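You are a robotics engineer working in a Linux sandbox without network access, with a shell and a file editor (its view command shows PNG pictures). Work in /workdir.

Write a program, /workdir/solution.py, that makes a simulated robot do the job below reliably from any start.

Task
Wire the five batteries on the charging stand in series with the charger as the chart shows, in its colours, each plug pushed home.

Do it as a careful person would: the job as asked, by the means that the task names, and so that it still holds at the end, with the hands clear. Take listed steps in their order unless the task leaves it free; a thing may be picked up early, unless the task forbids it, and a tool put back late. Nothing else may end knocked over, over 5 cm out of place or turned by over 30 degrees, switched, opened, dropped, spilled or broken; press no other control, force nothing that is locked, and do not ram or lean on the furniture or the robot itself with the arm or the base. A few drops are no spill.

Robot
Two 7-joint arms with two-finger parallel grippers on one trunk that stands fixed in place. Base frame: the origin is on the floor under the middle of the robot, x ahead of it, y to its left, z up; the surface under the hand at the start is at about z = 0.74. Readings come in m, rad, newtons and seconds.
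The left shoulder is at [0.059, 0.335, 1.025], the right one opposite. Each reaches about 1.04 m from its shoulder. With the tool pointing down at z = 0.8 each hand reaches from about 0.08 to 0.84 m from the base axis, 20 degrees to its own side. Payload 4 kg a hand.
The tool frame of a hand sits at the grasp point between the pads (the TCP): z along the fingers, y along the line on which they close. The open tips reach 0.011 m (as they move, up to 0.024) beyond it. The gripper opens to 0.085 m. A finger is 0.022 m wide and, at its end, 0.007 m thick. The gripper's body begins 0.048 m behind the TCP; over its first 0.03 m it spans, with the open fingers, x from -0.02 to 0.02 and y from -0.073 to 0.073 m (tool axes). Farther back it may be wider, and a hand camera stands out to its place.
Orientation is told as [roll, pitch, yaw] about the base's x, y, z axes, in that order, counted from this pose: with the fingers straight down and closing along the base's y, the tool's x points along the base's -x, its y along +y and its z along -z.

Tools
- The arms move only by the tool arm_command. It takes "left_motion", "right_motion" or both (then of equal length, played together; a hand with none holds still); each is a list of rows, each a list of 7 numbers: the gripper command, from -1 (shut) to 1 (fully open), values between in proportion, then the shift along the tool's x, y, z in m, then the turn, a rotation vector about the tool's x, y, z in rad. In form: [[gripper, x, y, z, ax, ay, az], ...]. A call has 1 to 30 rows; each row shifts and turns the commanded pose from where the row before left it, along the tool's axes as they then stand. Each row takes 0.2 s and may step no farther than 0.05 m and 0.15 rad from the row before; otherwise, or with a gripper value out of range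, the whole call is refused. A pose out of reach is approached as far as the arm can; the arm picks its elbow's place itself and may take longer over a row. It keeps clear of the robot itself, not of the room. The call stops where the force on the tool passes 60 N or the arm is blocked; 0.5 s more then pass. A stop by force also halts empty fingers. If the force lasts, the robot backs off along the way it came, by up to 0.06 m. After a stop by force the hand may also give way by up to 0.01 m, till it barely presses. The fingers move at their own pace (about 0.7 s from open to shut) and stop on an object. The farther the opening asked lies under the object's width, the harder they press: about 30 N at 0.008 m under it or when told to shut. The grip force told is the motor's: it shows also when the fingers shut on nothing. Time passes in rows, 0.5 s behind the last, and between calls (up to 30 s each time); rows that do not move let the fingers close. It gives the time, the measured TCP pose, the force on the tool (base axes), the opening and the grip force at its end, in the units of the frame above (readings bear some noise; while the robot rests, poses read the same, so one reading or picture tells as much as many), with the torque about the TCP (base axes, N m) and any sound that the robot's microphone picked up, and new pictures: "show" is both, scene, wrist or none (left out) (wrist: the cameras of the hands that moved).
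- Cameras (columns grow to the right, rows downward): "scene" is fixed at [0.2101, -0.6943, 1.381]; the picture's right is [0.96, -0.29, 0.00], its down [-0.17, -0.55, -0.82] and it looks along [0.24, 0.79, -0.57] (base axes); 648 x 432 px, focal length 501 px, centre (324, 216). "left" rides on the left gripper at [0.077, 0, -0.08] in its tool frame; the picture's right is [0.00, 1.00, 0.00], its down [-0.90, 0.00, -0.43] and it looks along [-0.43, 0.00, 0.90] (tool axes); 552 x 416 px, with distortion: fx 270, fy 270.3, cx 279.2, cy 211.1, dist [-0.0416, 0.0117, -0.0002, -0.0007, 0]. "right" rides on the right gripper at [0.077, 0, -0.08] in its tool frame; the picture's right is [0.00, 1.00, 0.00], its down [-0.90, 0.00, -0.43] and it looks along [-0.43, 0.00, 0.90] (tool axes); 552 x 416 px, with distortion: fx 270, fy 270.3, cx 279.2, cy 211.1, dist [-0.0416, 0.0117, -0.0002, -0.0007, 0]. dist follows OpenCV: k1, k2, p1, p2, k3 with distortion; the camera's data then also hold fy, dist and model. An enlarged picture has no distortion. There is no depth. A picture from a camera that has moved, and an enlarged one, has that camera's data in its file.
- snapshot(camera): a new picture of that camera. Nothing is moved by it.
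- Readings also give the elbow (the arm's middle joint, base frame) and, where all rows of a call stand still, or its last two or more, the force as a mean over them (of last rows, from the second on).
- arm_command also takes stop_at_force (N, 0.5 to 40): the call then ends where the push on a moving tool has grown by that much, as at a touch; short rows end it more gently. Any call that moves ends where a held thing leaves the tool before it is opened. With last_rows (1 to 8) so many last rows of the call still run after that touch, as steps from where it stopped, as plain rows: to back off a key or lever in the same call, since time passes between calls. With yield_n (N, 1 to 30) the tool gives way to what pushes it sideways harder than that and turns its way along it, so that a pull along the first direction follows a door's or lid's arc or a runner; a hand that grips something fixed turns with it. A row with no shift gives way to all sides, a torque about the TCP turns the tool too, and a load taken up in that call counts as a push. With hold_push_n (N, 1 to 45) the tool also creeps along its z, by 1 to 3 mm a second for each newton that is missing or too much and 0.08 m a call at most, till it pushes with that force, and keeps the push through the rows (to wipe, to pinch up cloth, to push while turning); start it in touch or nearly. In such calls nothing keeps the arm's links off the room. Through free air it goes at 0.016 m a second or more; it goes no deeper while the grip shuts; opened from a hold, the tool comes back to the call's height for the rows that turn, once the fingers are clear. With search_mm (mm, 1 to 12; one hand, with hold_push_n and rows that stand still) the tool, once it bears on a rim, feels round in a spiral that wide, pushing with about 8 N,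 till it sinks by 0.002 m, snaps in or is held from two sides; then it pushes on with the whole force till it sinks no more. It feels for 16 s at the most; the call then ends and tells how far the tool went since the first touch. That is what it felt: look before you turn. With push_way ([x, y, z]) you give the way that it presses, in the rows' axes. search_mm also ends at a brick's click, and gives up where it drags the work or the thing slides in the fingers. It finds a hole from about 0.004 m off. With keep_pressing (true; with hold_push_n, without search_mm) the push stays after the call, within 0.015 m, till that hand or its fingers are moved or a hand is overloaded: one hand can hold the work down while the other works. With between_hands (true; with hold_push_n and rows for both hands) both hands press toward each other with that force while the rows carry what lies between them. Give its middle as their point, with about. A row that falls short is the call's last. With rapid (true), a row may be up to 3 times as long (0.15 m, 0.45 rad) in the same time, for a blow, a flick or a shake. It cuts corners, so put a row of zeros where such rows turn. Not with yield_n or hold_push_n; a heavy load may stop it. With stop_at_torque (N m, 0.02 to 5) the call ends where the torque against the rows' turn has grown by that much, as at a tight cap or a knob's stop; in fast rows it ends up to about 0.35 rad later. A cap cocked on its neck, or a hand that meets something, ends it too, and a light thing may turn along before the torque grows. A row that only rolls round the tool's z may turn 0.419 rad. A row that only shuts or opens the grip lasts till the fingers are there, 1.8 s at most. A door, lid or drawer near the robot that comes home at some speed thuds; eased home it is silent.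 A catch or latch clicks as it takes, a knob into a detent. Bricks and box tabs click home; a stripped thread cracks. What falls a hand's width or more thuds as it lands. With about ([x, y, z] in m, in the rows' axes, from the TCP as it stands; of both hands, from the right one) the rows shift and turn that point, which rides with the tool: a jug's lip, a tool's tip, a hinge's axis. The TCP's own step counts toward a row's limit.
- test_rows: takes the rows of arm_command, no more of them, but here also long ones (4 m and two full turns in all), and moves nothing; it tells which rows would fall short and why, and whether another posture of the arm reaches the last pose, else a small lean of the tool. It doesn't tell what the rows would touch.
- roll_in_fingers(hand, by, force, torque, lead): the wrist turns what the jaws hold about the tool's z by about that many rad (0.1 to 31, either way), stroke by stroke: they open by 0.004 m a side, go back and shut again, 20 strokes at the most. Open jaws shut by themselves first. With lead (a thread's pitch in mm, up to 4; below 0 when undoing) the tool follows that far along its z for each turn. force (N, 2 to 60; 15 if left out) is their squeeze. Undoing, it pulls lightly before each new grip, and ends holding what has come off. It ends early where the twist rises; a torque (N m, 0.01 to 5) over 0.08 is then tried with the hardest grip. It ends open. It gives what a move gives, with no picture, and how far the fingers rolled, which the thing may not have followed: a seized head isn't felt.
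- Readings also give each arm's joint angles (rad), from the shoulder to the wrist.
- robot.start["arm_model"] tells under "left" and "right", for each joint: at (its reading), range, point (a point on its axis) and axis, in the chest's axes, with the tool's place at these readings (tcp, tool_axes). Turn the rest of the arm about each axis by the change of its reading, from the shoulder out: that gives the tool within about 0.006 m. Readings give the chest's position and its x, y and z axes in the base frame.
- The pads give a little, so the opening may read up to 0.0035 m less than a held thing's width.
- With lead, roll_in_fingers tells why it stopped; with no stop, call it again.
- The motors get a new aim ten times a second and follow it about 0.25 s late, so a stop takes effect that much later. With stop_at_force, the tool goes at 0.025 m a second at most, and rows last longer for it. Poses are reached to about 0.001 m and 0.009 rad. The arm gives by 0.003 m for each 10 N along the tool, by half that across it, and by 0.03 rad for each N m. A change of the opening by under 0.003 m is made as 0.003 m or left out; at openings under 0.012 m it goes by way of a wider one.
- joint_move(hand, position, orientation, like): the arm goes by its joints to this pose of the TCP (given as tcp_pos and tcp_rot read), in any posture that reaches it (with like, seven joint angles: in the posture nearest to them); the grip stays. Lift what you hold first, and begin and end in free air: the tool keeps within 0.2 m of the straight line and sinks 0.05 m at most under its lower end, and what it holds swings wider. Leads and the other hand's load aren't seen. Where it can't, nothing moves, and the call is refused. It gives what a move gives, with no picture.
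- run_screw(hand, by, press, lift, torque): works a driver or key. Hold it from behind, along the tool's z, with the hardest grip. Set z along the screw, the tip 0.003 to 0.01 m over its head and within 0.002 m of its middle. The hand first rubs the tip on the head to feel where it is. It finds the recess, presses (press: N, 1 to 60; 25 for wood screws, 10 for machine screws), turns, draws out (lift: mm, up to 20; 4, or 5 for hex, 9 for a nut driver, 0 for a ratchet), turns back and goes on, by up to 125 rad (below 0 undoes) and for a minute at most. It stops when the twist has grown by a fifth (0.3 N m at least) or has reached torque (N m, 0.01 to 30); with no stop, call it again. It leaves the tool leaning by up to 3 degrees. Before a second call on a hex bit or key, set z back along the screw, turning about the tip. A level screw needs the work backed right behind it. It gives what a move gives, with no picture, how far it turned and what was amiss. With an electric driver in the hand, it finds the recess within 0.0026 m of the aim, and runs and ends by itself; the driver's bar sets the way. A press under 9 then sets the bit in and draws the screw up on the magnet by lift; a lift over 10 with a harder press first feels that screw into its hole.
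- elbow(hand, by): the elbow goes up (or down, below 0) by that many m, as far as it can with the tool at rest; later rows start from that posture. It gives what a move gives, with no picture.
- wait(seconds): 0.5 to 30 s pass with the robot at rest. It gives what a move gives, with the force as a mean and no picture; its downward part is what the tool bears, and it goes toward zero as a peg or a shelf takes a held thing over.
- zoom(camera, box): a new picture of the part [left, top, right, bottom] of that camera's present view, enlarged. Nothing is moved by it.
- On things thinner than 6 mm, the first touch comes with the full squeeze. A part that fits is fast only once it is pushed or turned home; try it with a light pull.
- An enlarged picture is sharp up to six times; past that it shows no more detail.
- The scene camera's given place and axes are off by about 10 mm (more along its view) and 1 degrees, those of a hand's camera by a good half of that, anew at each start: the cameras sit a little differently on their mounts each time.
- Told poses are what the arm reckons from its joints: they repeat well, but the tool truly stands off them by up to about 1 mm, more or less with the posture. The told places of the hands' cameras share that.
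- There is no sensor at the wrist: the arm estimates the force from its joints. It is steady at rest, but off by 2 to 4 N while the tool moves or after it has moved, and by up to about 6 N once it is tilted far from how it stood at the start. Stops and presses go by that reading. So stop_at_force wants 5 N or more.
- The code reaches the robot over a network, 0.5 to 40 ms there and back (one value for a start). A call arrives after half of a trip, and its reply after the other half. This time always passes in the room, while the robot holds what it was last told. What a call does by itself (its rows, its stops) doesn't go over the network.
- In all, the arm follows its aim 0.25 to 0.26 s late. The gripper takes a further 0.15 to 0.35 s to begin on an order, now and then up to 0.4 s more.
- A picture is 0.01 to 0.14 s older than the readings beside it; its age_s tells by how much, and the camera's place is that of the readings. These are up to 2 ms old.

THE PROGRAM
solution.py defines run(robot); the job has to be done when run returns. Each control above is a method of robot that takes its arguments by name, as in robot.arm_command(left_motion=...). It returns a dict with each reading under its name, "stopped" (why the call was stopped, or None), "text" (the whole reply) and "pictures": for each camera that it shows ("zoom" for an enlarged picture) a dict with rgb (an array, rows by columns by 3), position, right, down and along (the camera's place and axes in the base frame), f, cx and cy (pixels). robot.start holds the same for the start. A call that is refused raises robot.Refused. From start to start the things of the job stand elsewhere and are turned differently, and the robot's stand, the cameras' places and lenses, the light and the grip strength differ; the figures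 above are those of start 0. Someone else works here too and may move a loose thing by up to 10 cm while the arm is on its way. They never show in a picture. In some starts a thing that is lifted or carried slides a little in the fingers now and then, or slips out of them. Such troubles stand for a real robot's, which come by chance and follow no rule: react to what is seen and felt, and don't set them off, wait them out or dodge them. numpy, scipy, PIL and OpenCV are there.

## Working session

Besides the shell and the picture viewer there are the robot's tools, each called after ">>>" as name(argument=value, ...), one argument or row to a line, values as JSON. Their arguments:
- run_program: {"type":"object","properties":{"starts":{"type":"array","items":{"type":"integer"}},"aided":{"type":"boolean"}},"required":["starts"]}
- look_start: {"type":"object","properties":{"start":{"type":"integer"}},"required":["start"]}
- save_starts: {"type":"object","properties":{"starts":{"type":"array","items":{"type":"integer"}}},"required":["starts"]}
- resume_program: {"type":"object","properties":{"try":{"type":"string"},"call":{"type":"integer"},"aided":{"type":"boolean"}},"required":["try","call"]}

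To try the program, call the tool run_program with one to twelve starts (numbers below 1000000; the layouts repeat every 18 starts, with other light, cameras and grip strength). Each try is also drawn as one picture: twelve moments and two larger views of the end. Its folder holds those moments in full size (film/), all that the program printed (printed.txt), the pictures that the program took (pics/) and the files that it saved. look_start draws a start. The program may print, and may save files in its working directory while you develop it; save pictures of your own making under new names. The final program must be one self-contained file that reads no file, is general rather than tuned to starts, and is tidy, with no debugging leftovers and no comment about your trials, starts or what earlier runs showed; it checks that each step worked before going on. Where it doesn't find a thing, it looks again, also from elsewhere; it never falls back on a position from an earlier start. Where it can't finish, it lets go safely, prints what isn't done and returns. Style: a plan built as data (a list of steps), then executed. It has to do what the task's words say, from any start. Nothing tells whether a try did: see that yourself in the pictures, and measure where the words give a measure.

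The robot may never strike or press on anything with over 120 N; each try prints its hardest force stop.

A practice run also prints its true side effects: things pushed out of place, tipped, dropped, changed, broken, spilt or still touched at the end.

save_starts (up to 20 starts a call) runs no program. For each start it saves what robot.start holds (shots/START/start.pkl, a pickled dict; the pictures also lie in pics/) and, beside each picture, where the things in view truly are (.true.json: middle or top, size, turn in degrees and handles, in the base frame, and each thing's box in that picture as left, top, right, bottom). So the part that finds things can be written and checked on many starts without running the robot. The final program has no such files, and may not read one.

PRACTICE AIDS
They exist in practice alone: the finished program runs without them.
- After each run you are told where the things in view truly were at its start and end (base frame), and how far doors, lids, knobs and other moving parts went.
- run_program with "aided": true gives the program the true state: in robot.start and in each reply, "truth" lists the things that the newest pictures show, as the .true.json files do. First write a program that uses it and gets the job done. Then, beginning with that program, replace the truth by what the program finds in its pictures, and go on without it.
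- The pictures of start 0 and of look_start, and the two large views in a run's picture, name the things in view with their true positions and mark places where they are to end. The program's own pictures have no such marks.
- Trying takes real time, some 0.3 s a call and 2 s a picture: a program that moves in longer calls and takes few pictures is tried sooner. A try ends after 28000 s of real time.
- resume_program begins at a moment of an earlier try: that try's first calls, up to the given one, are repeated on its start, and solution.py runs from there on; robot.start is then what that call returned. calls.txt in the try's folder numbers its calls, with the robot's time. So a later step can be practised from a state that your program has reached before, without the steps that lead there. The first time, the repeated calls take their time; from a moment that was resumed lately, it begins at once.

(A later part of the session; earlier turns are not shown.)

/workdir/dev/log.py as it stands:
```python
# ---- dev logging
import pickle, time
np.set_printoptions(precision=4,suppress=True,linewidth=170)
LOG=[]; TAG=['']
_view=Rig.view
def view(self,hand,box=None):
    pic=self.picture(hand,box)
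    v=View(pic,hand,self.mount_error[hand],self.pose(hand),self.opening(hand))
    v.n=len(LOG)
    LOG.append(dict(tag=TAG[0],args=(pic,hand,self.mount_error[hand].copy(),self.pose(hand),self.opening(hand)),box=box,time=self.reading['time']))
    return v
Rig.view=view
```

```bash
cd /workdir && wc -l src/* dev/*.py && cat dev/build.sh
```

```text
    83 src/10_head.py
   127 src/20_rig.py
   148 src/30_stand.py
   355 src/40_leads.py
   161 src/50_grasp.py
   298 src/60_job.py
     8 dev/ba0.py
    51 dev/ba1.py
    33 dev/base.py
    18 dev/e1.py
    14 dev/e2.py
    16 dev/e3.py
    19 dev/e4.py
    40 dev/e5.py
    41 dev/e6.py
    25 dev/geo.py
  1172 dev/lib.py
    12 dev/log.py
    13 dev/mont.py
    14 dev/o1.py
    10 dev/o2.py
    27 dev/off.py
    16 dev/t1.py
    49 dev/t2.py
  2750 total
#!/bin/bash
cd /workdir; cat src/*.py > dev/lib.py
if [ -n "$1" ]; then cat dev/lib.py dev/log.py dev/$1.py > solution.py; else cp dev/lib.py solution.py; fi
python3 -m py_compile solution.py
```

```bash
cd /workdir && cat src/10_head.py src/20_rig.py src/30_stand.py
```

```text
"""Wire five batteries in series with the charger, in the colours of the chart.

The hand cameras are calibrated on the signs of the stand, which also give the polarity of
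every socket. The leads are found in several views from above, a plan of steps is built from
them, and each step is carried out and checked.
"""
import itertools
import re
from dataclasses import dataclass, field

import cv2
import numpy as np
from scipy import ndimage
from scipy.optimize import least_squares
from scipy.spatial.transform import Rotation

HANDS = ("left", "right")
SIDE = {"left": 1.0, "right": -1.0}
COLOURS = ("red", "blue", "black")
UP = np.array([0.0, 0.0, 1.0])
TOOL_DOWN = np.diag([-1.0, 1.0, -1.0])

# The robot (m, rad).
CAMERA_AT = np.array([0.077, 0.0, -0.08])
CAMERA_ALONG = np.array([-0.43, 0.0, 0.90])
FULL_OPENING = 0.085
TIP_REACH = 0.0243
FINGER_HALF_WIDTH = 0.011

# The stand (m). Sockets are listed from left to right, from the middle of the row.
TABLE_Z = 0.74
SOCKET_HEIGHT = 0.061
STAND_HEIGHT = 0.106
SOCKET_Y = np.array([0.2805] + [0.088 * (2 - k) + s for k in range(5) for s in (0.018, -0.018)] + [-0.2805])
SIGN_RISE = np.array([0.029] + [0.0274] * 10 + [0.029])

# A lead (m).
BARREL_LENGTH, BARREL_RADIUS = 0.028, 0.007
PIN_LENGTH, PIN_RADIUS = 0.018, 0.0029
BOOT_LENGTH = 0.010
CABLE_LENGTH, CABLE_RADIUS = 0.30, 0.0022


class Trouble(Exception):
    """A step did not work out."""


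def unit(v):
    return v / np.maximum(np.linalg.norm(v, axis=-1, keepdims=True), 1e-9)


def ramp(x, low, high):
    return np.clip((x - low) / (high - low), 0.0, 1.0)


def wrap(angle):
    return (angle + np.pi) % (2 * np.pi) - np.pi


def turn(rotvec):
    return Rotation.from_rotvec(rotvec).as_matrix()


def angle_between(a, b):
    return Rotation.from_matrix(a.T @ b).magnitude()


def heading(yaw, pitch=0.0):
    """The unit vector with this yaw that rises by this pitch."""
    yaw, pitch = np.broadcast_arrays(yaw, pitch)
    return np.stack([np.cos(yaw) * np.cos(pitch), np.sin(yaw) * np.cos(pitch), np.sin(pitch)], -1)


def tool_axes(tilt, yaw, roll=0.0):
    """Axes of a tool whose fingers point down and, by tilt, toward the heading yaw."""
    return Rotation.from_euler("xyz", [roll, -tilt, yaw]).as_matrix() @ TOOL_DOWN


def looking_at(target, distance, axes):
    """The tool pose with these axes whose camera has the target in the middle of its picture."""
    return target - axes @ (distance * CAMERA_ALONG + CAMERA_AT), axes


# ---------------------------------------------------------------- the arms

class Rig:
    """Moves the arms by absolute poses (position, axes) and keeps what was last read and heard."""

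    def __init__(self, robot):
        self.robot = robot
        self.reading = robot.start
        self.aim = {hand: self.pose(hand) for hand in HANDS}
        self.width = {hand: FULL_OPENING for hand in HANDS}
        self.mount_error = {hand: np.zeros(6) for hand in HANDS}
        self.heard = ""

    def pose(self, hand):
        axes = Rotation.from_euler("xyz", self.reading[hand + "_tcp_rot"]).as_matrix() @ TOOL_DOWN
        return np.array(self.reading[hand + "_tcp_pos"]), axes

    def opening(self, hand):
        return self.reading[hand + "_opening"]

    def force(self, hand):
        return np.array(self.reading[hand + "_ft_force"])

    def rows(self, hand, poses, step=0.048, swing=0.145):
        """Rows that lead on straight lines from the present aim through the poses."""
        grip = float(np.clip(2 * self.width[hand] / FULL_OPENING - 1, -1, 1))
        rows, (here, axes) = [], self.aim[hand]
        for there, new_axes in poses:
            spin = Rotation.from_matrix(axes.T @ new_axes).as_rotvec()
            count = int(np.ceil(max(np.linalg.norm(there - here) / step, np.linalg.norm(spin) / swing, 1)))
            for k in range(count):
                shift = (axes @ turn(spin * k / count)).T @ (there - here) / count
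                rows.append([grip, *shift.tolist(), *(spin / count).tolist()])
            here, axes = there, new_axes
        return rows

    def move(self, hand, *poses, width=None, step=0.048, still=0, pressing=False, **options):
        """Go through the poses, then rest for `still` rows. Tells whether the call ran to its end."""
        if width is not None:
            self.width[hand] = width
        poses = poses or (self.aim[hand],)
        rows = self.rows(hand, poses, step)
        rows += [[rows[0][0], 0, 0, 0, 0, 0, 0]] * still
        self.heard = ""
        for first in range(0, len(rows), 30):
            self.reading = self.robot.arm_command(**{hand + "_motion": rows[first:first + 30]}, **options)
            self.heard += " ".join(re.findall(r"heard: .*", self.reading["text"]))
            if self.reading["stopped"]:
                self.aim[hand] = self.pose(hand)
                return False
        self.aim[hand] = poses[-1]
        if not pressing:
            self.correct_aim(hand)
        return True

    def correct_aim(self, hand):
        """Keep the reckoned aim near the measured pose; a pose that fell short replaces it."""
        (aim, aim_axes), (at, axes) = self.aim[hand], self.pose(hand)
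        share = 0.3 if self.is_at(hand, self.aim[hand], 0.0025, 0.02) else 1.0
        spin = Rotation.from_matrix(aim_axes.T @ axes).as_rotvec()
        self.aim[hand] = aim + share * (at - aim), aim_axes @ turn(share * spin)

    def is_at(self, hand, pose, distance=0.003, angle=0.03):
        at, axes = self.pose(hand)
        return np.linalg.norm(at - pose[0]) < distance and angle_between(axes, pose[1]) < angle

    def picture(self, hand, box=None):
        if box is None:
            return self.robot.snapshot(camera=hand)["pictures"][hand]
        return self.robot.zoom(camera=hand, box=[int(round(b)) for b in box])["pictures"]["zoom"]

    def view(self, hand, box=None):
        return View(self.picture(hand, box), hand, self.mount_error[hand], self.pose(hand), self.opening(hand))

    def park(self, hand):
        """Raise the hand and put it out of the other one's way."""
        at, axes = self.aim[hand]
        rest = np.array([0.36, SIDE[hand] * 0.50, 1.08]), tool_axes(0.0, SIDE[hand] * 0.6)
        if not self.is_at(hand, rest, 0.03, 0.3):
            self.move(hand, (np.array([at[0], at[1], max(at[2], TABLE_Z + 0.21)]), axes), rest, width=FULL_OPENING)


# ---------------------------------------------------------------- pictures

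class View:
    """A hand camera's picture without distortion, with the place it was taken from."""

    def __init__(self, picture, hand, mount_error, tool, opening):
        self.hand, self.tool, self.opening = hand, tool, opening
        self.f = picture["f"]
        self.lens = np.array([[self.f, 0, picture["cx"] - 0.5],
                              [0, picture.get("fy", self.f), picture["cy"] - 0.5], [0, 0, 1]])
        self.rgb = np.ascontiguousarray(picture["rgb"])
        if picture.get("dist") is not None:
            self.rgb = cv2.undistort(self.rgb, self.lens, np.array(picture["dist"], float))
        self.told = np.array(picture["position"]), np.array([picture[k] for k in ("right", "down", "along")]).T
        self.place(mount_error)

    def place(self, mount_error):
        position, axes = self.told
        self.position, self.axes = position + axes @ mount_error[:3], axes @ turn(mount_error[3:])
        self.matrix = self.axes @ self.lens.T

    def project(self, points):
        q = (points - self.position) @ self.matrix
        return q[..., :2] / np.maximum(q[..., 2:], 1e-3)

    def rays(self, pixels):
        pixels = np.asarray(pixels, float)
        return unit(np.concatenate([pixels, np.ones_like(pixels[..., :1])], -1) @ np.linalg.inv(self.matrix))

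    def on_level(self, pixels, z):
        rays = self.rays(pixels)
        return self.position + rays * ((z - self.position[2]) / np.minimum(rays[..., 2:], -1e-3))

    def shows(self, point, border=0):
        u, v = self.project(point)
        return border < u < self.rgb.shape[1] - border and border < v < self.rgb.shape[0] - border

    def sample(self, image, points):
        """The image's values where the points (at least a 2-D array of them) appear; 0 outside."""
        pixels = self.project(points).astype(np.float32)
        flat = pixels.reshape(-1, pixels.shape[-2], 2)
        parts = [cv2.remap(image, flat[k:k + 30000], None, cv2.INTER_LINEAR) for k in range(0, len(flat), 30000)]
        return np.concatenate(parts).reshape(pixels.shape[:-1] + image.shape[2:])


# ---------------------------------------------------------------- the stand

@dataclass
class Stand:
    """The row of sockets: its middle, the heading into the sockets, and which of them are plus."""
    middle: np.ndarray
    yaw: float
    plus: list = None

    @property
    def axes(self):
        return turn([0.0, 0.0, self.yaw])

    @property
    def inward(self):
        return heading(self.yaw)

    @property
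    def table(self):
        return self.middle[2] - SOCKET_HEIGHT

    def at(self, inward, left, height):
        """A point given from the table's top under the middle of the row."""
        return self.middle + self.axes @ np.array([inward, left, height - SOCKET_HEIGHT])

    def local(self, points):
        return (points - self.middle) @ self.axes + SOCKET_HEIGHT * UP

    def socket(self, index):
        return self.at(0.0, SOCKET_Y[index], SOCKET_HEIGHT)

    def sign(self, index):
        return self.socket(index) + SIGN_RISE[index] * UP


MARK_GRAIN = 0.00025


def mark_template(kind):
    """The look of a plus sign, a minus sign or the bright rim of a socket's hole."""
    across, down = np.meshgrid(*[np.arange(-32, 33) * MARK_GRAIN] * 2)
    if kind == "rim":
        shape = (abs(np.hypot(across, down) - 0.0038) < 0.0004)[10:-10, 10:-10]
    else:
        shape = (abs(across) < 0.006) & (abs(down) < 0.0015)
        shape = shape | shape.T if kind == "plus" else shape[4:-4]
    return cv2.GaussianBlur(shape.astype(np.float32), (0, 0), 1.5)


def find_mark(view, stand, point, kind, reach):
    """Where a mark near this point of the socket face is seen, and how well it matches."""
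    if not view.shows(point, 12):
        return point, 0.0
    template, margin = mark_template(kind), int(reach / MARK_GRAIN)
    down, across = [(np.arange(n + 2 * margin) - n // 2 - margin) * MARK_GRAIN for n in template.shape]
    left = stand.axes[:, 1]
    patch = view.sample(view.rgb, point + across[None, :, None] * left + down[:, None, None] * UP)
    match = cv2.matchTemplate(patch[..., 1].astype(np.float32), template, cv2.TM_CCOEFF_NORMED)
    row, column = np.unravel_index(match.argmax(), match.shape)
    if not (0 < row < 2 * margin and 0 < column < 2 * margin):
        return point, 0.0

    def peak(a, b, c):
        return (a - c) / min(2 * (a - 2 * b + c), -1e-9)

    rise = row - margin + peak(*match[row - 1:row + 2, column])
    side = column - margin + peak(*match[row, column - 1:column + 2])
    return point + MARK_GRAIN * (side * left + rise * UP), float(match[row, column])


def spot_stand(view):
    """The stand's rough place and polarity from its red sockets and the red signs over them, or None."""
    rgb = cv2.GaussianBlur(view.rgb.astype(np.float32), (0, 0), 0.7)
    rgb = rgb / np.median(rgb[:150].reshape(-1, 3), axis=0)
    red = (rgb[..., 0] - rgb[..., 1]) / (rgb[..., 0] + rgb[..., 1] + 0.1) > 0.13
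    _, _, stats, centres = cv2.connectedComponentsWithStats(red.astype(np.uint8))
    centres = centres[(stats[:, 4] >= 10) & (stats[:, 2:4].max(1) < 36)]
    level = TABLE_Z + SOCKET_HEIGHT
    low, high = view.on_level(centres, level), view.on_level(centres, level + SIGN_RISE[1])
    columns = low[np.linalg.norm(low[:, None, :2] - high[None, :, :2], axis=2).min(1, initial=1.0) < 0.012]
    guesses = []
    for first, second in itertools.permutations(columns, 2):
        span = np.linalg.norm(first - second)
        yaw = np.arctan2(second[0] - first[0], first[1] - second[1])
        for i, j in itertools.combinations(range(12), 2):
            if span > 0.2 and abs(yaw) < 0.6 and abs(span / (SOCKET_Y[i] - SOCKET_Y[j]) - 1) < 0.06:
                guess = Stand((first + second) / 2, yaw)
                guess.middle = guess.at(0.0, -(SOCKET_Y[i] + SOCKET_Y[j]) / 2, SOCKET_HEIGHT)
                gaps = np.array([np.linalg.norm(columns - guess.socket(k), axis=1).min() for k in range(12)])
                guess.plus = [bool(gap < 0.012) for gap in gaps]
                if guess.plus[0] and sum(guess.plus) == 6 and all(guess.plus[k] != guess.plus[k + 1] for k in range(1, 11, 2)):
                    guesses.append((gaps[guess.plus].sum(), guess))
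    return min(guesses, key=lambda g: g[0])[1] if guesses else None


def fit_stand(stand, views):
    """Fit the stand's pose and both cameras' mounts to the signs seen in the views."""
    state = np.r_[np.zeros(12), stand.middle, stand.yaw]
    first_guess, slack = state.copy(), np.r_[([0.02] * 3 + [0.03] * 3) * 2, 1.0, 1.0, 0.001, 1.0]

    def apply(state):
        for view in views:
            view.place(state[6 * HANDS.index(view.hand):][:6])
        return Stand(state[12:15].copy(), state[15], stand.plus)

    def misfit(state):
        fitted = apply(state)
        return np.concatenate([view.project(fitted.sign(k)) - pixel for view, k, pixel in seen]
                              + [(state - first_guess) / slack])

    for reach in (0.016, 0.008, 0.004):
        fitted, seen = apply(state), []
        for view, k in itertools.product(views, range(12)):
            point, match = find_mark(view, fitted, fitted.sign(k), "plus" if stand.plus[k] else "minus", reach)
            if match > 0.8:
                seen.append((view, k, view.project(point)))
        result = least_squares(misfit, state, loss="soft_l1", f_scale=0.4, x_scale=0.002)
        state = result.x
    enough = all(sum(view.hand == hand for view, _, _ in seen) >= 18 for hand in HANDS)
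    if not enough or len({k for _, k, _ in seen}) < 12 or np.median(abs(result.fun)) > 0.8:
        raise Trouble("the signs on the stand do not fit its shape")
    return apply(state), dict(zip(HANDS, state[:12].reshape(2, 6)))


def find_stand(rig):
    """Find the stand, read its polarity and calibrate the hand cameras on it."""
    rig.park("right")
    for x, y, z, tilt in [(0.41, 0.02, 1.00, 0.40), (0.50, 0.0, 1.00, 0.40), (0.40, 0.10, 1.06, 0.25),
                          (0.42, -0.08, 1.04, 0.35), (0.36, 0.0, 0.98, 0.30)]:
        rig.move("left", (np.array([x, y, z]), tool_axes(tilt, 0.0)), width=FULL_OPENING, still=2)
        views = [rig.view("left")]
        stand = spot_stand(views[0])
        if stand:
            break
    else:
        raise Trouble("the charging stand was not found")
    for hand in HANDS:
        for left, tilt, yaw, spin in [(0.0, 0.55, 0.0, 0.0), (0.12, 0.45, -0.4, 0.0), (0.15, 0.15, 0.0, 0.0),
                                      (0.15, 0.40, 0.0, -0.7), (0.15, 0.45, 0.6, 0.0)]:
            axes = tool_axes(tilt, stand.yaw + SIDE[hand] * yaw) @ turn([0.0, 0.0, SIDE[hand] * spin])
            rig.move(hand, looking_at(stand.at(0.0, SIDE[hand] * left, 0.085), 0.26, axes), width=FULL_OPENING, still=3)
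            views.append(rig.view(hand))
        if hand == "left":
            rig.park(hand)
    stand, rig.mount_error = fit_stand(stand, views)
    return stand
```

```bash
cd /workdir && cat src/40_leads.py src/50_grasp.py
```

```text
# ---------------------------------------------------------------- plugs and cables

def box_corners(xs, ys, zs):
    return np.array(list(itertools.product(xs, ys, zs)), float)


def silhouette(view, solids):
    """The mask of the convex solids, each given by its corners."""
    mask = np.zeros(view.rgb.shape[:2], np.uint8)
    for corners in solids:
        pairs = np.array(list(itertools.combinations(corners, 2)))
        share = np.linspace(0, 1, 21)[:, None, None]
        points = (pairs[:, 0] * share + pairs[:, 1] * (1 - share)).reshape(-1, 3)
        points = points[(points - view.position) @ view.axes[:, 2] > 0.012]
        if len(points) > 2:
            cv2.fillConvexPoly(mask, cv2.convexHull(view.project(points).astype(np.int32)), 1)
    return mask > 0


def finger_solids(opening, pad=0.0):
    """The fingers and their links as convex solids in the tool's frame."""
    solids = []
    for side in (1, -1):
        inner, outer = side * (opening / 2 - pad), side * (opening / 2 + 0.0075 + pad)
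        wide = FINGER_HALF_WIDTH + pad
        solids.append(box_corners([-wide, wide], [inner, outer], [-0.016, TIP_REACH + pad]))
        solids.append(np.vstack([box_corners([-wide - 0.003, wide + 0.003], [inner, outer + side * 0.009], [-0.016, 0.008]),
                                 box_corners([-0.021, 0.021], [side * 0.004, side * 0.072], [-0.045, -0.07])]))
    return solids


def stand_solid(stand):
    return np.array([stand.at(*c) for c in box_corners([-0.014, 0.18], [-0.34, 0.34], [0.0, STAND_HEIGHT])])


def read_colours(view, stand, white=None):
    """Give the view its maps: how much each pixel is of a lead's colour or brass, and where that can be told.

    The table's own colour counts as white. A close view of a held plug is given that white from outside.
    """
    rgb = cv2.GaussianBlur(view.rgb.astype(np.float32), (0, 0), 0.6)
    at, axes = view.tool
    fingers = silhouette(view, [at + solid @ axes.T for solid in finger_solids(view.opening, 0.001)])
    behind = silhouette(view, [stand_solid(stand)])
    grid = np.stack(np.meshgrid(np.arange(0, rgb.shape[1], 4), np.arange(0, rgb.shape[0], 4)), -1)
    ground = stand.local(view.on_level(grid, stand.table))
    bare = (ground[..., 0] > -0.27) & (ground[..., 0] < -0.02) & (abs(ground[..., 1]) < 0.5) & ~(fingers | behind)[::4, ::4]
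    view.white = np.median(rgb[::4, ::4][bare], axis=0) if white is None else white
    red, green, blue = np.moveaxis(rgb / view.white, -1, 0)
    light = np.maximum(np.maximum(red, green), blue)
    size = int(0.034 * view.f / (view.position[2] - stand.table)) | 1 if white is None else 19
    surround = cv2.morphologyEx(np.minimum(np.minimum(red, green), blue), cv2.MORPH_CLOSE, np.ones((size, size), np.uint8))
    if white is not None:
        surround = np.full_like(surround, 0.75)
    redness = (red - green) / (red + green + 0.1)
    maps = {"red": ramp(redness, 0.14, 0.40),
            "blue": ramp((blue - red) / (blue + red + 0.1), 0.10, 0.42) * ramp(blue, 0.25, 0.45),
            "brass": ramp((green - blue) / (green + blue + 0.1), 0.07, 0.30) * (1 - ramp(redness, 0.25, 0.40))}
    coloured = np.maximum.reduce(list(maps.values()))
    dark = ramp(1 - light / np.maximum(surround, 0.05), 0.28, 0.54)
    gloss = cv2.getStructuringElement(cv2.MORPH_ELLIPSE, (size // 6 | 1,) * 2)
    maps["black"] = cv2.morphologyEx(dark * (1 - coloured), cv2.MORPH_CLOSE, gloss) * (1 - coloured)
    anything = np.maximum(coloured, maps["black"])
    view.maps = {}
    for colour in COLOURS:
        known = ~fingers if colour != "black" else ~fingers & ~behind & (surround > 0.4)
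        other = np.clip(anything - maps[colour] - maps["brass"], 0, 1) * ~behind
        view.maps[colour] = np.dstack([maps[colour] * known, maps["brass"] * ~fingers, other * known, known]).astype(np.float32)
    return view


@dataclass(eq=False)
class Plug:
    """A plug by the middle of its barrel's front and the way its pin points."""
    colour: str
    front: np.ndarray
    way: np.ndarray
    score: float = 1.0
    socket: int = None

    @property
    def middle(self):
        return self.front - self.way * BARREL_LENGTH / 2

    @property
    def tail(self):
        return self.front - self.way * (BARREL_LENGTH + BOOT_LENGTH)

    @property
    def yaw(self):
        return float(np.arctan2(self.way[1], self.way[0]))

    @property
    def pitch(self):
        return float(np.arcsin(self.way[2]))


@dataclass(eq=False)
class Lead:
    colour: str
    plugs: tuple
    path: np.ndarray = field(repr=False)
    margin: float = 0.0

    def other(self, plug):
        return self.plugs[plug is self.plugs[0]]


def plug_probes(margin):
    """Points just inside and outside a plug's outline: along, across, the lean of its round ends, then
    what should be seen there (colour, brass) and the weight of each."""
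    probes, radius, length = [], BARREL_RADIUS, BARREL_LENGTH
    for along, side in itertools.product(np.linspace(-0.024, -0.004, 5), (1, -1)):
        probes += [(along, side * (radius - margin), 0, 1, 0, 1, 0), (along, side * (radius + margin), 0, 0, 0, 0.6, 0)]
    probes += [(along, 0, 0, 1, 0, 1, 0) for along in (-0.007, -0.014, -0.021, -0.032, -0.037)]
    for side in (1, -1):
        probes += [(-margin, side * 0.004, 0.0057, 1, 0, 1, 0), (margin, side * 0.0052, 0.0047, 0, 0, 1, 0),
                   (-length + margin + 0.001, side * 0.0052, -0.004, 1, 0, 0.6, 0),
                   (-length - 0.001 - 1.5 * margin, side * (0.0046 + margin), -0.003, 0, 0, 0.6, 0),
                   (-0.036, side * (0.0033 + margin), 0, 0, 0, 0.6, 0)]
        probes += [(along, side * (PIN_RADIUS + margin), 0, 0, 0, 0.3, 0.5) for along in (0.011, 0.014)]
        probes += [(along, side * max(PIN_RADIUS - margin, 0), 0, 0, 1, 0, 0.8) for along in (0.011, 0.014)]
    probes += [(margin + 0.0005, 0, radius, 0, 1, 0, 1), (PIN_LENGTH - margin - 0.0005, 0, 0.001, 0, 1, 0, 1.5),
               (PIN_LENGTH + margin, 0, 0.001, 0, 0, 0, 1.5)]
    return np.array(probes)


def plug_scores(views, colour, fronts, ways, margin):
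    """How well plugs at these places explain the views (1 at best), and how much of them was visible."""
    probes = plug_probes(margin)
    misfit, weight = 0.0, 0.0
    for view in views:
        ray = unit(fronts - view.position)
        across = np.cross(ways, ray)
        sine = np.maximum(np.linalg.norm(across, axis=1, keepdims=True), 0.35)
        along = probes[:, 0] + probes[:, 2] * abs((ways * ray).sum(1, keepdims=True)) / sine
        points = fronts[:, None] + along[..., None] * ways[:, None] + probes[:, 1, None] * unit(across)[:, None]
        own, brass, other, known = np.moveaxis(view.sample(view.maps[colour], points), -1, 0)
        hidden = 1 - 0.6 * other
        misfit = misfit + (probes[:, 5] * abs(own - probes[:, 3] * known * hidden)
                           + probes[:, 6] * abs(brass - probes[:, 4] * known * hidden) * known).sum(1)
        weight = weight + ((probes[:, 5] + probes[:, 6]) * known).sum(1)
    full = probes[:, 5:].sum()
    return 1 - (misfit + 0.1 * full * 0.5) / (weight + 0.1 * full) * 2, weight / full


def climb(score, start, spread, rounds=7, count=250):
    """The best parameters near the start, found by sampling ever closer to the best ones so far."""
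    random = np.random.default_rng(0)
    mean, root, best, best_score = np.array(start, float), np.diag(spread), None, -np.inf
    for _ in range(rounds):
        trials = mean + random.standard_normal((count, len(mean))) @ root.T
        trials[0] = mean
        scores = score(trials)
        elite = trials[np.argsort(-scores)[:count // 8]]
        if scores.max() > best_score:
            best, best_score = elite[0], float(scores.max())
        root = np.linalg.cholesky((elite - mean).T @ (elite - mean) / len(elite) + np.diag(np.square(spread)) * 1e-4)
        mean = elite.mean(0)
    return best, best_score


def resting_penalty(stand, fronts, ways):
    """Plugs cannot lie in the table, and they mostly lie flat on it."""
    rises = np.stack([fronts[:, 2], fronts[:, 2] - BARREL_LENGTH * ways[:, 2]]) - stand.table - BARREL_RADIUS
    return (np.maximum(-rises - 0.001, 0) * 30 + np.minimum(abs(rises), 0.004) * 2).sum(0)


def refine_plug(views, stand, plug, spread=0.002, margin=0.0018):
    def score(trials):
        ways = heading(trials[:, 3], trials[:, 4])
        fronts = trials[:, :3] + ways * 0.010
        return plug_scores(views, plug.colour, fronts, ways, margin)[0] - resting_penalty(stand, fronts, ways)

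    best, value = climb(score, [*(plug.front - plug.way * 0.010), plug.yaw, plug.pitch], np.array([1, 1, 1, 50, 50]) * spread)
    way = heading(best[3], best[4])
    return Plug(plug.colour, best[:3] + way * 0.010, way, value)


def plug_seeds(views, stand, colour, span):
    """Places where all views agree on a patch of this colour as thick as a barrel."""
    grain = 0.002
    inward, left = np.meshgrid(np.arange(-0.37, -0.004, grain), np.arange(span[0], span[1], grain), indexing="ij")
    plane = stand.at(0, 0, 0) + np.stack([inward, left, 0 * left], -1) @ stand.axes.T
    heights = np.r_[np.arange(0.007, 0.03, 0.005), np.arange(0.034, 0.10, 0.007)]
    disc = cv2.getStructuringElement(cv2.MORPH_ELLIPSE, (7, 7)).astype(np.float32)
    volume = []
    for height in heights:
        own, _, _, known = np.moveaxis(np.array([view.sample(view.maps[colour], plane + height * UP) for view in views]), -1, 0)
        agreed = (own + 1 - known).min(0) * (known.sum(0) > 1.5)
        volume.append(cv2.filter2D(agreed, -1, disc / disc.sum()) - height)
    volume = np.array(volume)
    peaks = np.argwhere((volume == ndimage.maximum_filter(volume, (5, 7, 7))) & (volume > 0.55))
    peaks = sorted(peaks, key=lambda p: -volume[tuple(p)])[:30]
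    return [plane[i, j] + heights[k] * UP for k, i, j in peaks]


def pin_seen(views, plug):
    """How much of the plug's pin shows as brass, or may be hidden by another lead."""
    points = (plug.front + np.linspace(0.007, PIN_LENGTH - 0.002, 6)[:, None] * plug.way)[None]
    own, brass, other, known = np.array([view.sample(view.maps[plug.colour], points)[0] for view in views]).T
    return float(((brass + 0.25 * (other + own * (plug.colour != "black"))) * known).sum() / max(known.sum(), 1))


def gap_between(a, b):
    """The least distance between two sets of points."""
    return float(np.linalg.norm(a[:, None] - b[None], axis=2).min())


def barrel_line(plug):
    return plug.front - np.linspace(0.004, BARREL_LENGTH - 0.004, 6)[:, None] * plug.way


def find_plugs(views, stand, colour, span, known=()):
    """The loose plugs of this colour within a span along the stand, besides those known."""
    yaws, pitches, slides = [g.ravel() for g in np.meshgrid(np.arange(0, 2 * np.pi, 0.175), [0, 0.4, -0.4, -0.8, -1.2],
                                                            np.arange(0.005, 0.025, 0.003))]
    ways, found = heading(yaws, pitches), []
    for seed in plug_seeds(views, stand, colour, span):
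        if any(gap_between(barrel_line(plug), seed[None]) < 0.005 for plug in [*known, *found] if plug.score > 0.7):
            continue
        fronts = seed + ways * slides[:, None]
        scores = plug_scores(views, colour, fronts, ways, 0.0025)[0] - resting_penalty(stand, fronts, ways)
        if scores.max() > 0.15:
            found.append(refine_plug(views, stand, Plug(colour, fronts[scores.argmax()], ways[scores.argmax()])))
    plugs = []
    for plug in sorted(found, key=lambda p: -p.score):
        if plug.score > 0.4 and pin_seen(views, plug) > 0.2 and all(gap_between(barrel_line(plug), barrel_line(p)) > 0.010 for p in [*known, *plugs]):
            plugs.append(plug)
    return plugs


def cable_misfit(views, stand, colour, points):
    """How little the views speak for a cable of this colour at the points (0 at best)."""
    own, _, other, known = np.moveaxis(np.array([view.sample(view.maps[colour], points) for view in views]), -1, 0)
    missing = np.clip(known - 1.15 * own - 0.75 * other, 0, 1)
    seen = known.sum(0)
    local = stand.local(points)
    in_stand = (local[..., 0] > 0) & (local[..., 2] < STAND_HEIGHT) & (abs(local[..., 1]) < 0.32)
    sunk = np.maximum(-local[..., 2], 0) * np.where(local[..., 0] > -0.28, 300, 10)
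    unseen = np.clip(2.5 - seen, 0, 2) * (0.12 + 2 * abs(local[..., 2]))
    return (missing.max(0) + missing.sum(0) / np.maximum(seen, 1)) / 2 + unseen + sunk + 2 * in_stand


def trace_cable(views, stand, plug, ends, width=350, stride=0.005):
    """Follow the cable from a plug by a beam search; gives the cost and path to each of the other plugs."""
    angles = np.r_[0, np.arange(6) * np.pi / 3, (np.arange(8) + 0.5) * np.pi / 4, 0, np.pi]
    bends = np.r_[0, [0.16] * 6, [0.36] * 8, 0.55, 0.55]
    points, ways, costs = plug.tail[None], -plug.way[None], np.zeros(1)
    history, best = [], {end: (np.inf, None) for end in ends}
    for step in range(1, int(CABLE_LENGTH * 1.06 / stride)):
        level = unit(np.cross(ways, UP + [0.01, 0.0, 0.0]))
        sideways = np.cos(angles)[:, None] * level[:, None] + np.sin(angles)[:, None] * np.cross(level, ways)[:, None]
        new_ways = np.cos(bends)[:, None] * ways[:, None] + np.sin(bends)[:, None] * sideways
        new_points = points[:, None] + stride * new_ways
        new_costs = costs[:, None] + cable_misfit(views, stand, plug.colour, new_points) + 0.9 * bends ** 2
        new_costs = (new_costs + 0.15 * new_ways[..., 2] ** 2).ravel()
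        new_points, new_ways = new_points.reshape(-1, 3), new_ways.reshape(-1, 3)
        to_go = np.min([np.linalg.norm(new_points - end.tail, axis=1) for end in ends], axis=0) if ends else 0.0
        order = np.argsort(new_costs + np.maximum(to_go + step * stride - CABLE_LENGTH, 0) / 0.004)[:width * 10]
        cells = np.c_[new_points[order] / [0.003, 0.002, 0.003], new_ways[order] * 3].round().astype(np.int64)
        keep = order[np.sort(np.unique(cells @ 499 ** np.arange(6), return_index=True)[1])[:width]]
        points, ways, costs = new_points[keep], new_ways[keep], new_costs[keep]
        history.append((points, keep // len(bends)))
        for end in ends if step * stride > CABLE_LENGTH * 0.9 else ():
            total = (costs + np.linalg.norm(points - end.tail, axis=1) / 0.004 + 4 * (1 - ways @ end.way)
                     + ((step * stride - CABLE_LENGTH) / 0.008) ** 2)
            if total.min() < best[end][0]:
                index, path = total.argmin(), []
                for layer, parents in reversed(history):
                    path.append(layer[index])
                    index = parents[index]
                best[end] = float(total.min()), np.array([plug.tail] + path[::-1])
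    return best


UNJOINED_COST = 45.0


def pairings(plugs):
    """All ways to join some of the plugs in pairs."""
    if len(plugs) < 2:
        yield []
        return
    first, rest = plugs[0], plugs[1:]
    yield from pairings(rest)
    for other in rest:
        for pairs in pairings([plug for plug in rest if plug is not other]):
            yield [(first, other)] + pairs


def join_plugs(views, stand, plugs):
    """The leads that best explain these plugs of one colour, each with its margin over any other pairing."""
    plugs = sorted(plugs, key=lambda plug: -plug.score)[:9]
    if len(plugs) < 2:
        return []
    traces = {plug: trace_cable(views, stand, plug, [end for end in plugs if end is not plug]) for plug in plugs}

    def cost(a, b):
        low, high = sorted([traces[a][b][0], traces[b][a][0]])
        return low + 0.3 * min(high - low, 15)

    ranked = sorted(((sum(cost(*pair) - UNJOINED_COST for pair in pairs), pairs) for pairs in pairings(plugs)),
                    key=lambda option: option[0])
    leads = []
    for a, b in ranked[0][1]:
        rival = next(total for total, pairs in ranked if (a, b) not in pairs)
        path = traces[a][b][1] if traces[a][b][0] < traces[b][a][0] else traces[b][a][1][::-1]
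        leads.append(Lead(a.colour, (a, b), path, rival - ranked[0][0]))
    return leads


@dataclass
class Scene:
    """What one survey showed."""
    views: list
    plugs: list
    leads: list

    def lead_of(self, plug):
        return next((lead for lead in self.leads if plug in lead.plugs), None)

    def in_socket(self, index):
        return next((plug for plug in self.plugs if plug.socket == index), None)

    def free_leads(self, colour):
        return [lead for lead in self.leads if lead.colour == colour and all(p.socket is None for p in lead.plugs)]

    def obstacles(self, without):
        """All that lies around but this plug, as balls: their middles, radii and how hard they are to push aside."""
        balls = [np.zeros((0, 5))]
        for plug in self.plugs:
            for start, end, radius in [] if plug is without else [(-0.037, -0.029, 0.0038), (-0.023, -0.005, BARREL_RADIUS),
                                                                 (0.002, 0.016, PIN_RADIUS)]:
                line = plug.front + np.arange(start, end + 0.001, 0.003)[:, None] * plug.way
                balls.append(np.c_[line, np.tile([radius, 3.0 if radius == BARREL_RADIUS else 1.5], (len(line), 1))])
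        for lead in self.leads:
            path = lead.path[4:] if lead.plugs[0] is without else lead.path[:-4] if lead.plugs[1] is without else lead.path
            line = np.vstack([path, (path[1:] + path[:-1]) / 2])
            balls.append(np.c_[line, np.tile([CABLE_RADIUS, 1.0], (len(line), 1))])
        return np.vstack(balls)


def read_scene(views, stand, seated, span):
    """The plugs and leads within a span along the stand; `seated` gives the colour in each filled socket."""
    plugs, leads = [], []
    for colour in COLOURS:
        home = [Plug(colour, stand.socket(k), stand.inward, 1.0, k) for k, c in seated.items()
                if c == colour and span[0] < SOCKET_Y[k] < span[1]]
        found = home + find_plugs(views, stand, colour, span, home)
        plugs += found
        leads += join_plugs(views, stand, found)
    return Scene(views, plugs, leads)


# ---------------------------------------------------------------- grasps

GRASP_TILT = 0.30       # of the fingers against a plug's normal, so that the hand stays clear of the stand
GRASP_BACK = 0.017      # from the barrel's front to where it is held
GRASP_DEPTH = 0.0212    # from the TCP along the fingers to the plug's axis
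CARRY_HEIGHT = 0.095


@dataclass
class Grasp:
    """A way to take a plug. `direct` tells whether it can go into a socket without being laid down first."""
    hand: str
    tilt: float
    back: float
    width: float
    shift: float
    reverse: bool
    direct: bool
    cost: float = 0.0

    def pose(self, stand, plug):
        axes = tool_axes(self.tilt, plug.yaw + np.pi * self.reverse)
        at = plug.front - self.back * plug.way - GRASP_DEPTH * axes[:, 2] + self.shift * axes[:, 1]
        lowest = at[2] - TIP_REACH * np.cos(self.tilt) - FINGER_HALF_WIDTH * abs(np.sin(self.tilt))
        return at + UP * max(stand.table + 0.0007 - lowest, 0.0), axes


def in_tool(pose, plug):
    """The plug in the frame of a tool at this pose."""
    return Plug(plug.colour, (plug.front - pose[0]) @ pose[1], plug.way @ pose[1], plug.score)


def in_room(pose, held):
    return Plug(held.colour, pose[0] + pose[1] @ held.front, pose[1] @ held.way, held.score)


def hold_tilt(held):
    """The tool's tilt at which a held plug lies level."""
    return float(np.arctan2(held.way[2], -held.way[0]))


def pose_for(held, front, yaw, tilt=None):
    """The tool pose that puts a held plug's front at a point, level and with this heading."""
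    axes = tool_axes(hold_tilt(held) if tilt is None else tilt, 0.0)
    way = axes @ held.way
    axes = turn([0.0, 0.0, yaw - np.arctan2(way[1], way[0])]) @ axes
    return front - axes @ held.front, axes


def strain(hand, pose):
    """How far a pose is beyond the easy reach of an arm: 0 within it, 1 at its limit."""
    at, axes = pose
    wrist = at - 0.31 * axes[:, 2] - np.array([0.059, SIDE[hand] * 0.335, 1.025])
    stretch = np.linalg.norm(wrist)
    outward = SIDE[hand] * wrap(np.arctan2(-axes[1, 0], -axes[0, 0]) - np.arctan2(wrist[1], wrist[0]))
    return max(0.0, (stretch - 0.66) / 0.055, (0.30 - stretch) / 0.048, (-0.3 - outward) / 0.9, (outward - 2.2) / 0.9)


def hits_stand(stand, pose, width):
    """Whether the fingers, the gripper's body or its camera would touch the stand or the table."""
    body = [box_corners([-0.045, 0.0, 0.075], [-0.045, 0.0, 0.045], [-0.085]), CAMERA_AT + box_corners(*[[-0.022, 0.022]] * 3)]
    solids = finger_solids(width, 0.001) + body
    points = np.vstack([(a[:, None] + a[None]).reshape(-1, 3) / 2 for a in solids])
    inward, left, height = stand.local(pose[0] + points @ pose[1].T).T
    beside = abs(left) < 0.338
    return bool((beside & ((inward > -0.001) & (height < STAND_HEIGHT + 0.004) | (inward > -0.016) & (height < 0.007))).any()
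                or (height < -0.002).any())


def crowding(stand, balls, pose, width):
    """How much is in the way of fingers that come down to this pose and shut."""
    x, y, z = ((balls[:, :3] - pose[0]) @ pose[1]).T
    radius, hardness = balls[:, 3] + 0.001, balls[:, 4]
    low = 0.25 + 0.75 * ramp(balls[:, 2] - stand.table, 0.03, 0.012)
    along = np.minimum(FINGER_HALF_WIDTH + radius - abs(x), TIP_REACH + radius - z)
    under = np.minimum(along, 0.0037 + radius - abs(abs(y) - width / 2 - 0.0037))
    pinched = np.minimum(along, np.minimum(width / 2 - abs(y), z - 0.008))
    trapped = np.minimum(along, width / 2 - abs(y))
    brushed = np.minimum(0.02 + radius - abs(x), np.minimum(0.008 - z, 0.03 - z - abs(y)))
    harm = hardness * low * np.maximum(ramp(under, 0, 0.003), ramp(pinched, 0, 0.002))
    return float((harm + 0.15 * ramp(trapped, 0, 0.003) + 0.03 * ramp(brushed, 0, 0.01)).sum()) / 4


def rank_grasps(stand, scene, plug, socket):
    """The ways to take a plug that is meant for this socket, the best first."""
    balls = scene.obstacles(plug)
    balls = balls[np.linalg.norm(balls[:, :2] - plug.middle[:2], axis=1) < 0.09]
    leans = [(plug.pitch + lean, False, True) for lean in (GRASP_TILT, 0.2, 0.42)]
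    leans += [(0.05, False, False), (-0.15, False, False), (0.1, True, False), (0.35, True, False)]
    grasps = []
    for (tilt, reverse, fits), back in itertools.product(leans, (GRASP_BACK, 0.021, 0.013, 0.008)):
        options = [Grasp("", tilt, back, width, shift, reverse, fits and back > 0.015)
                   for width, shift in [(0.024, 0), (0.019, 0), (0.021, 0.0015), (0.021, -0.0015), (0.026, 0.004), (0.026, -0.004)]]
        for option in options:
            option.cost = crowding(stand, balls, option.pose(stand, plug), option.width) + 0.1 * (option.width < 0.02) + 25 * abs(option.shift)
        grasp = min(options, key=lambda option: option.cost)
        pose = grasp.pose(stand, plug)
        if not -0.6 < tilt < 0.62 or hits_stand(stand, pose, grasp.width):
            continue
        for hand in HANDS:
            take = strain(hand, pose)
            give = strain(hand, pose_for(in_tool(pose, plug), stand.socket(socket), stand.yaw)) if grasp.direct else 9.0
            direct = give < 1
            cost = (grasp.cost + take + (give + abs(tilt - plug.pitch - GRASP_TILT) if direct else 3.0 + 0.5 * reverse)
                    + 30 * abs(back - GRASP_BACK) - 0.3 * SIDE[hand] * SOCKET_Y[socket])
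            if take < 1:
                grasps.append(Grasp(hand, tilt, back, grasp.width, grasp.shift, reverse, direct, cost))
    return sorted(grasps, key=lambda grasp: grasp.cost)


def resting_place(stand, scene, plug, held, hand, socket):
    """The tool pose that lays a held plug down in the clear, near its socket and pointing at the stand if it can."""
    balls, lead = scene.obstacles(plug), scene.lead_of(plug)
    partner = lead.other(plug) if lead else None
    tilt = float(np.clip(wrap(hold_tilt(held) + np.pi * (held.way[0] > 0)), -0.3, 0.55))
    best = None
    for inward, left, yaw in itertools.product(np.arange(-0.17, -0.05, 0.02), np.arange(-0.3, 0.31, 0.02), (0, 0.6, -0.6, 1.3, -1.3)):
        front = stand.at(inward, SOCKET_Y[socket] + left, BARREL_RADIUS + 0.001)
        spot = Plug(plug.colour, front, heading(stand.yaw + yaw))
        if abs(SOCKET_Y[socket] + left) > 0.42 or (partner and partner.socket is not None and np.linalg.norm(partner.tail - spot.tail) > 0.22):
            continue
        at, axes = pose_for(held, front, spot.yaw, tilt)
        laid = in_room((at, axes), held)
        lowest = min(at[2] - TIP_REACH * np.cos(tilt) - FINGER_HALF_WIDTH * abs(np.sin(tilt)),
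                     (laid.front + PIN_LENGTH * laid.way)[2] - PIN_RADIUS, laid.tail[2] - PIN_RADIUS)
        pose = at + UP * max(stand.table + 0.001 - lowest, 0.0), axes
        cost = 4 * abs(left) + 0.7 * abs(yaw) + 3 * abs(inward + 0.08) + strain(hand, pose)
        if strain(hand, pose) < 0.9 and (best is None or cost < best[0]):
            room = np.linalg.norm(balls[:, None, :2] - barrel_line(spot)[None, :, :2], axis=2).min(initial=1.0)
            cost += 4 * ramp(room, 0.035, 0.008)
            if (best is None or cost < best[0]) and not hits_stand(stand, pose, 0.03):
                best = cost, pose


HELD_BOX = (215, 195, 345, 345)


def see_held(view, held):
    """Measure where the plug really sits between the fingers, given where it is thought to be."""
    middle, tilt = held.front - GRASP_BACK * held.way, hold_tilt(held)

    def placed(trials):
        ways = np.stack([-np.cos(trials[:, 3]), trials[:, 4], np.sin(trials[:, 3])], 1)
        return trials[:, :3] + GRASP_BACK * unit(ways), unit(ways)

    def score(trials):
        fronts, ways = placed(trials)
        at, axes = view.tool
        drift = np.linalg.norm((trials[:, :4] - start[:4]) / [0.004, 0.001, 0.003, 0.1], axis=1) + abs(trials[:, 4]) / 0.03
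        return plug_scores([view], held.colour, at + fronts @ axes.T, ways @ axes.T, margin)[0] - 0.02 * drift

    start = np.array([middle[0], 0.0, middle[2], tilt, 0.0])
    margin = 0.0018
    best, _ = climb(score, start, [0.004, 0.001, 0.003, 0.12, 0.01], 8, 500)
    margin = 0.0007
    best, value = climb(score, best, [0.001, 0.0005, 0.001, 0.03, 0.01], 8, 400)
    fronts, ways = placed(best[None])
    return Plug(held.colour, fronts[0], ways[0], value)
```

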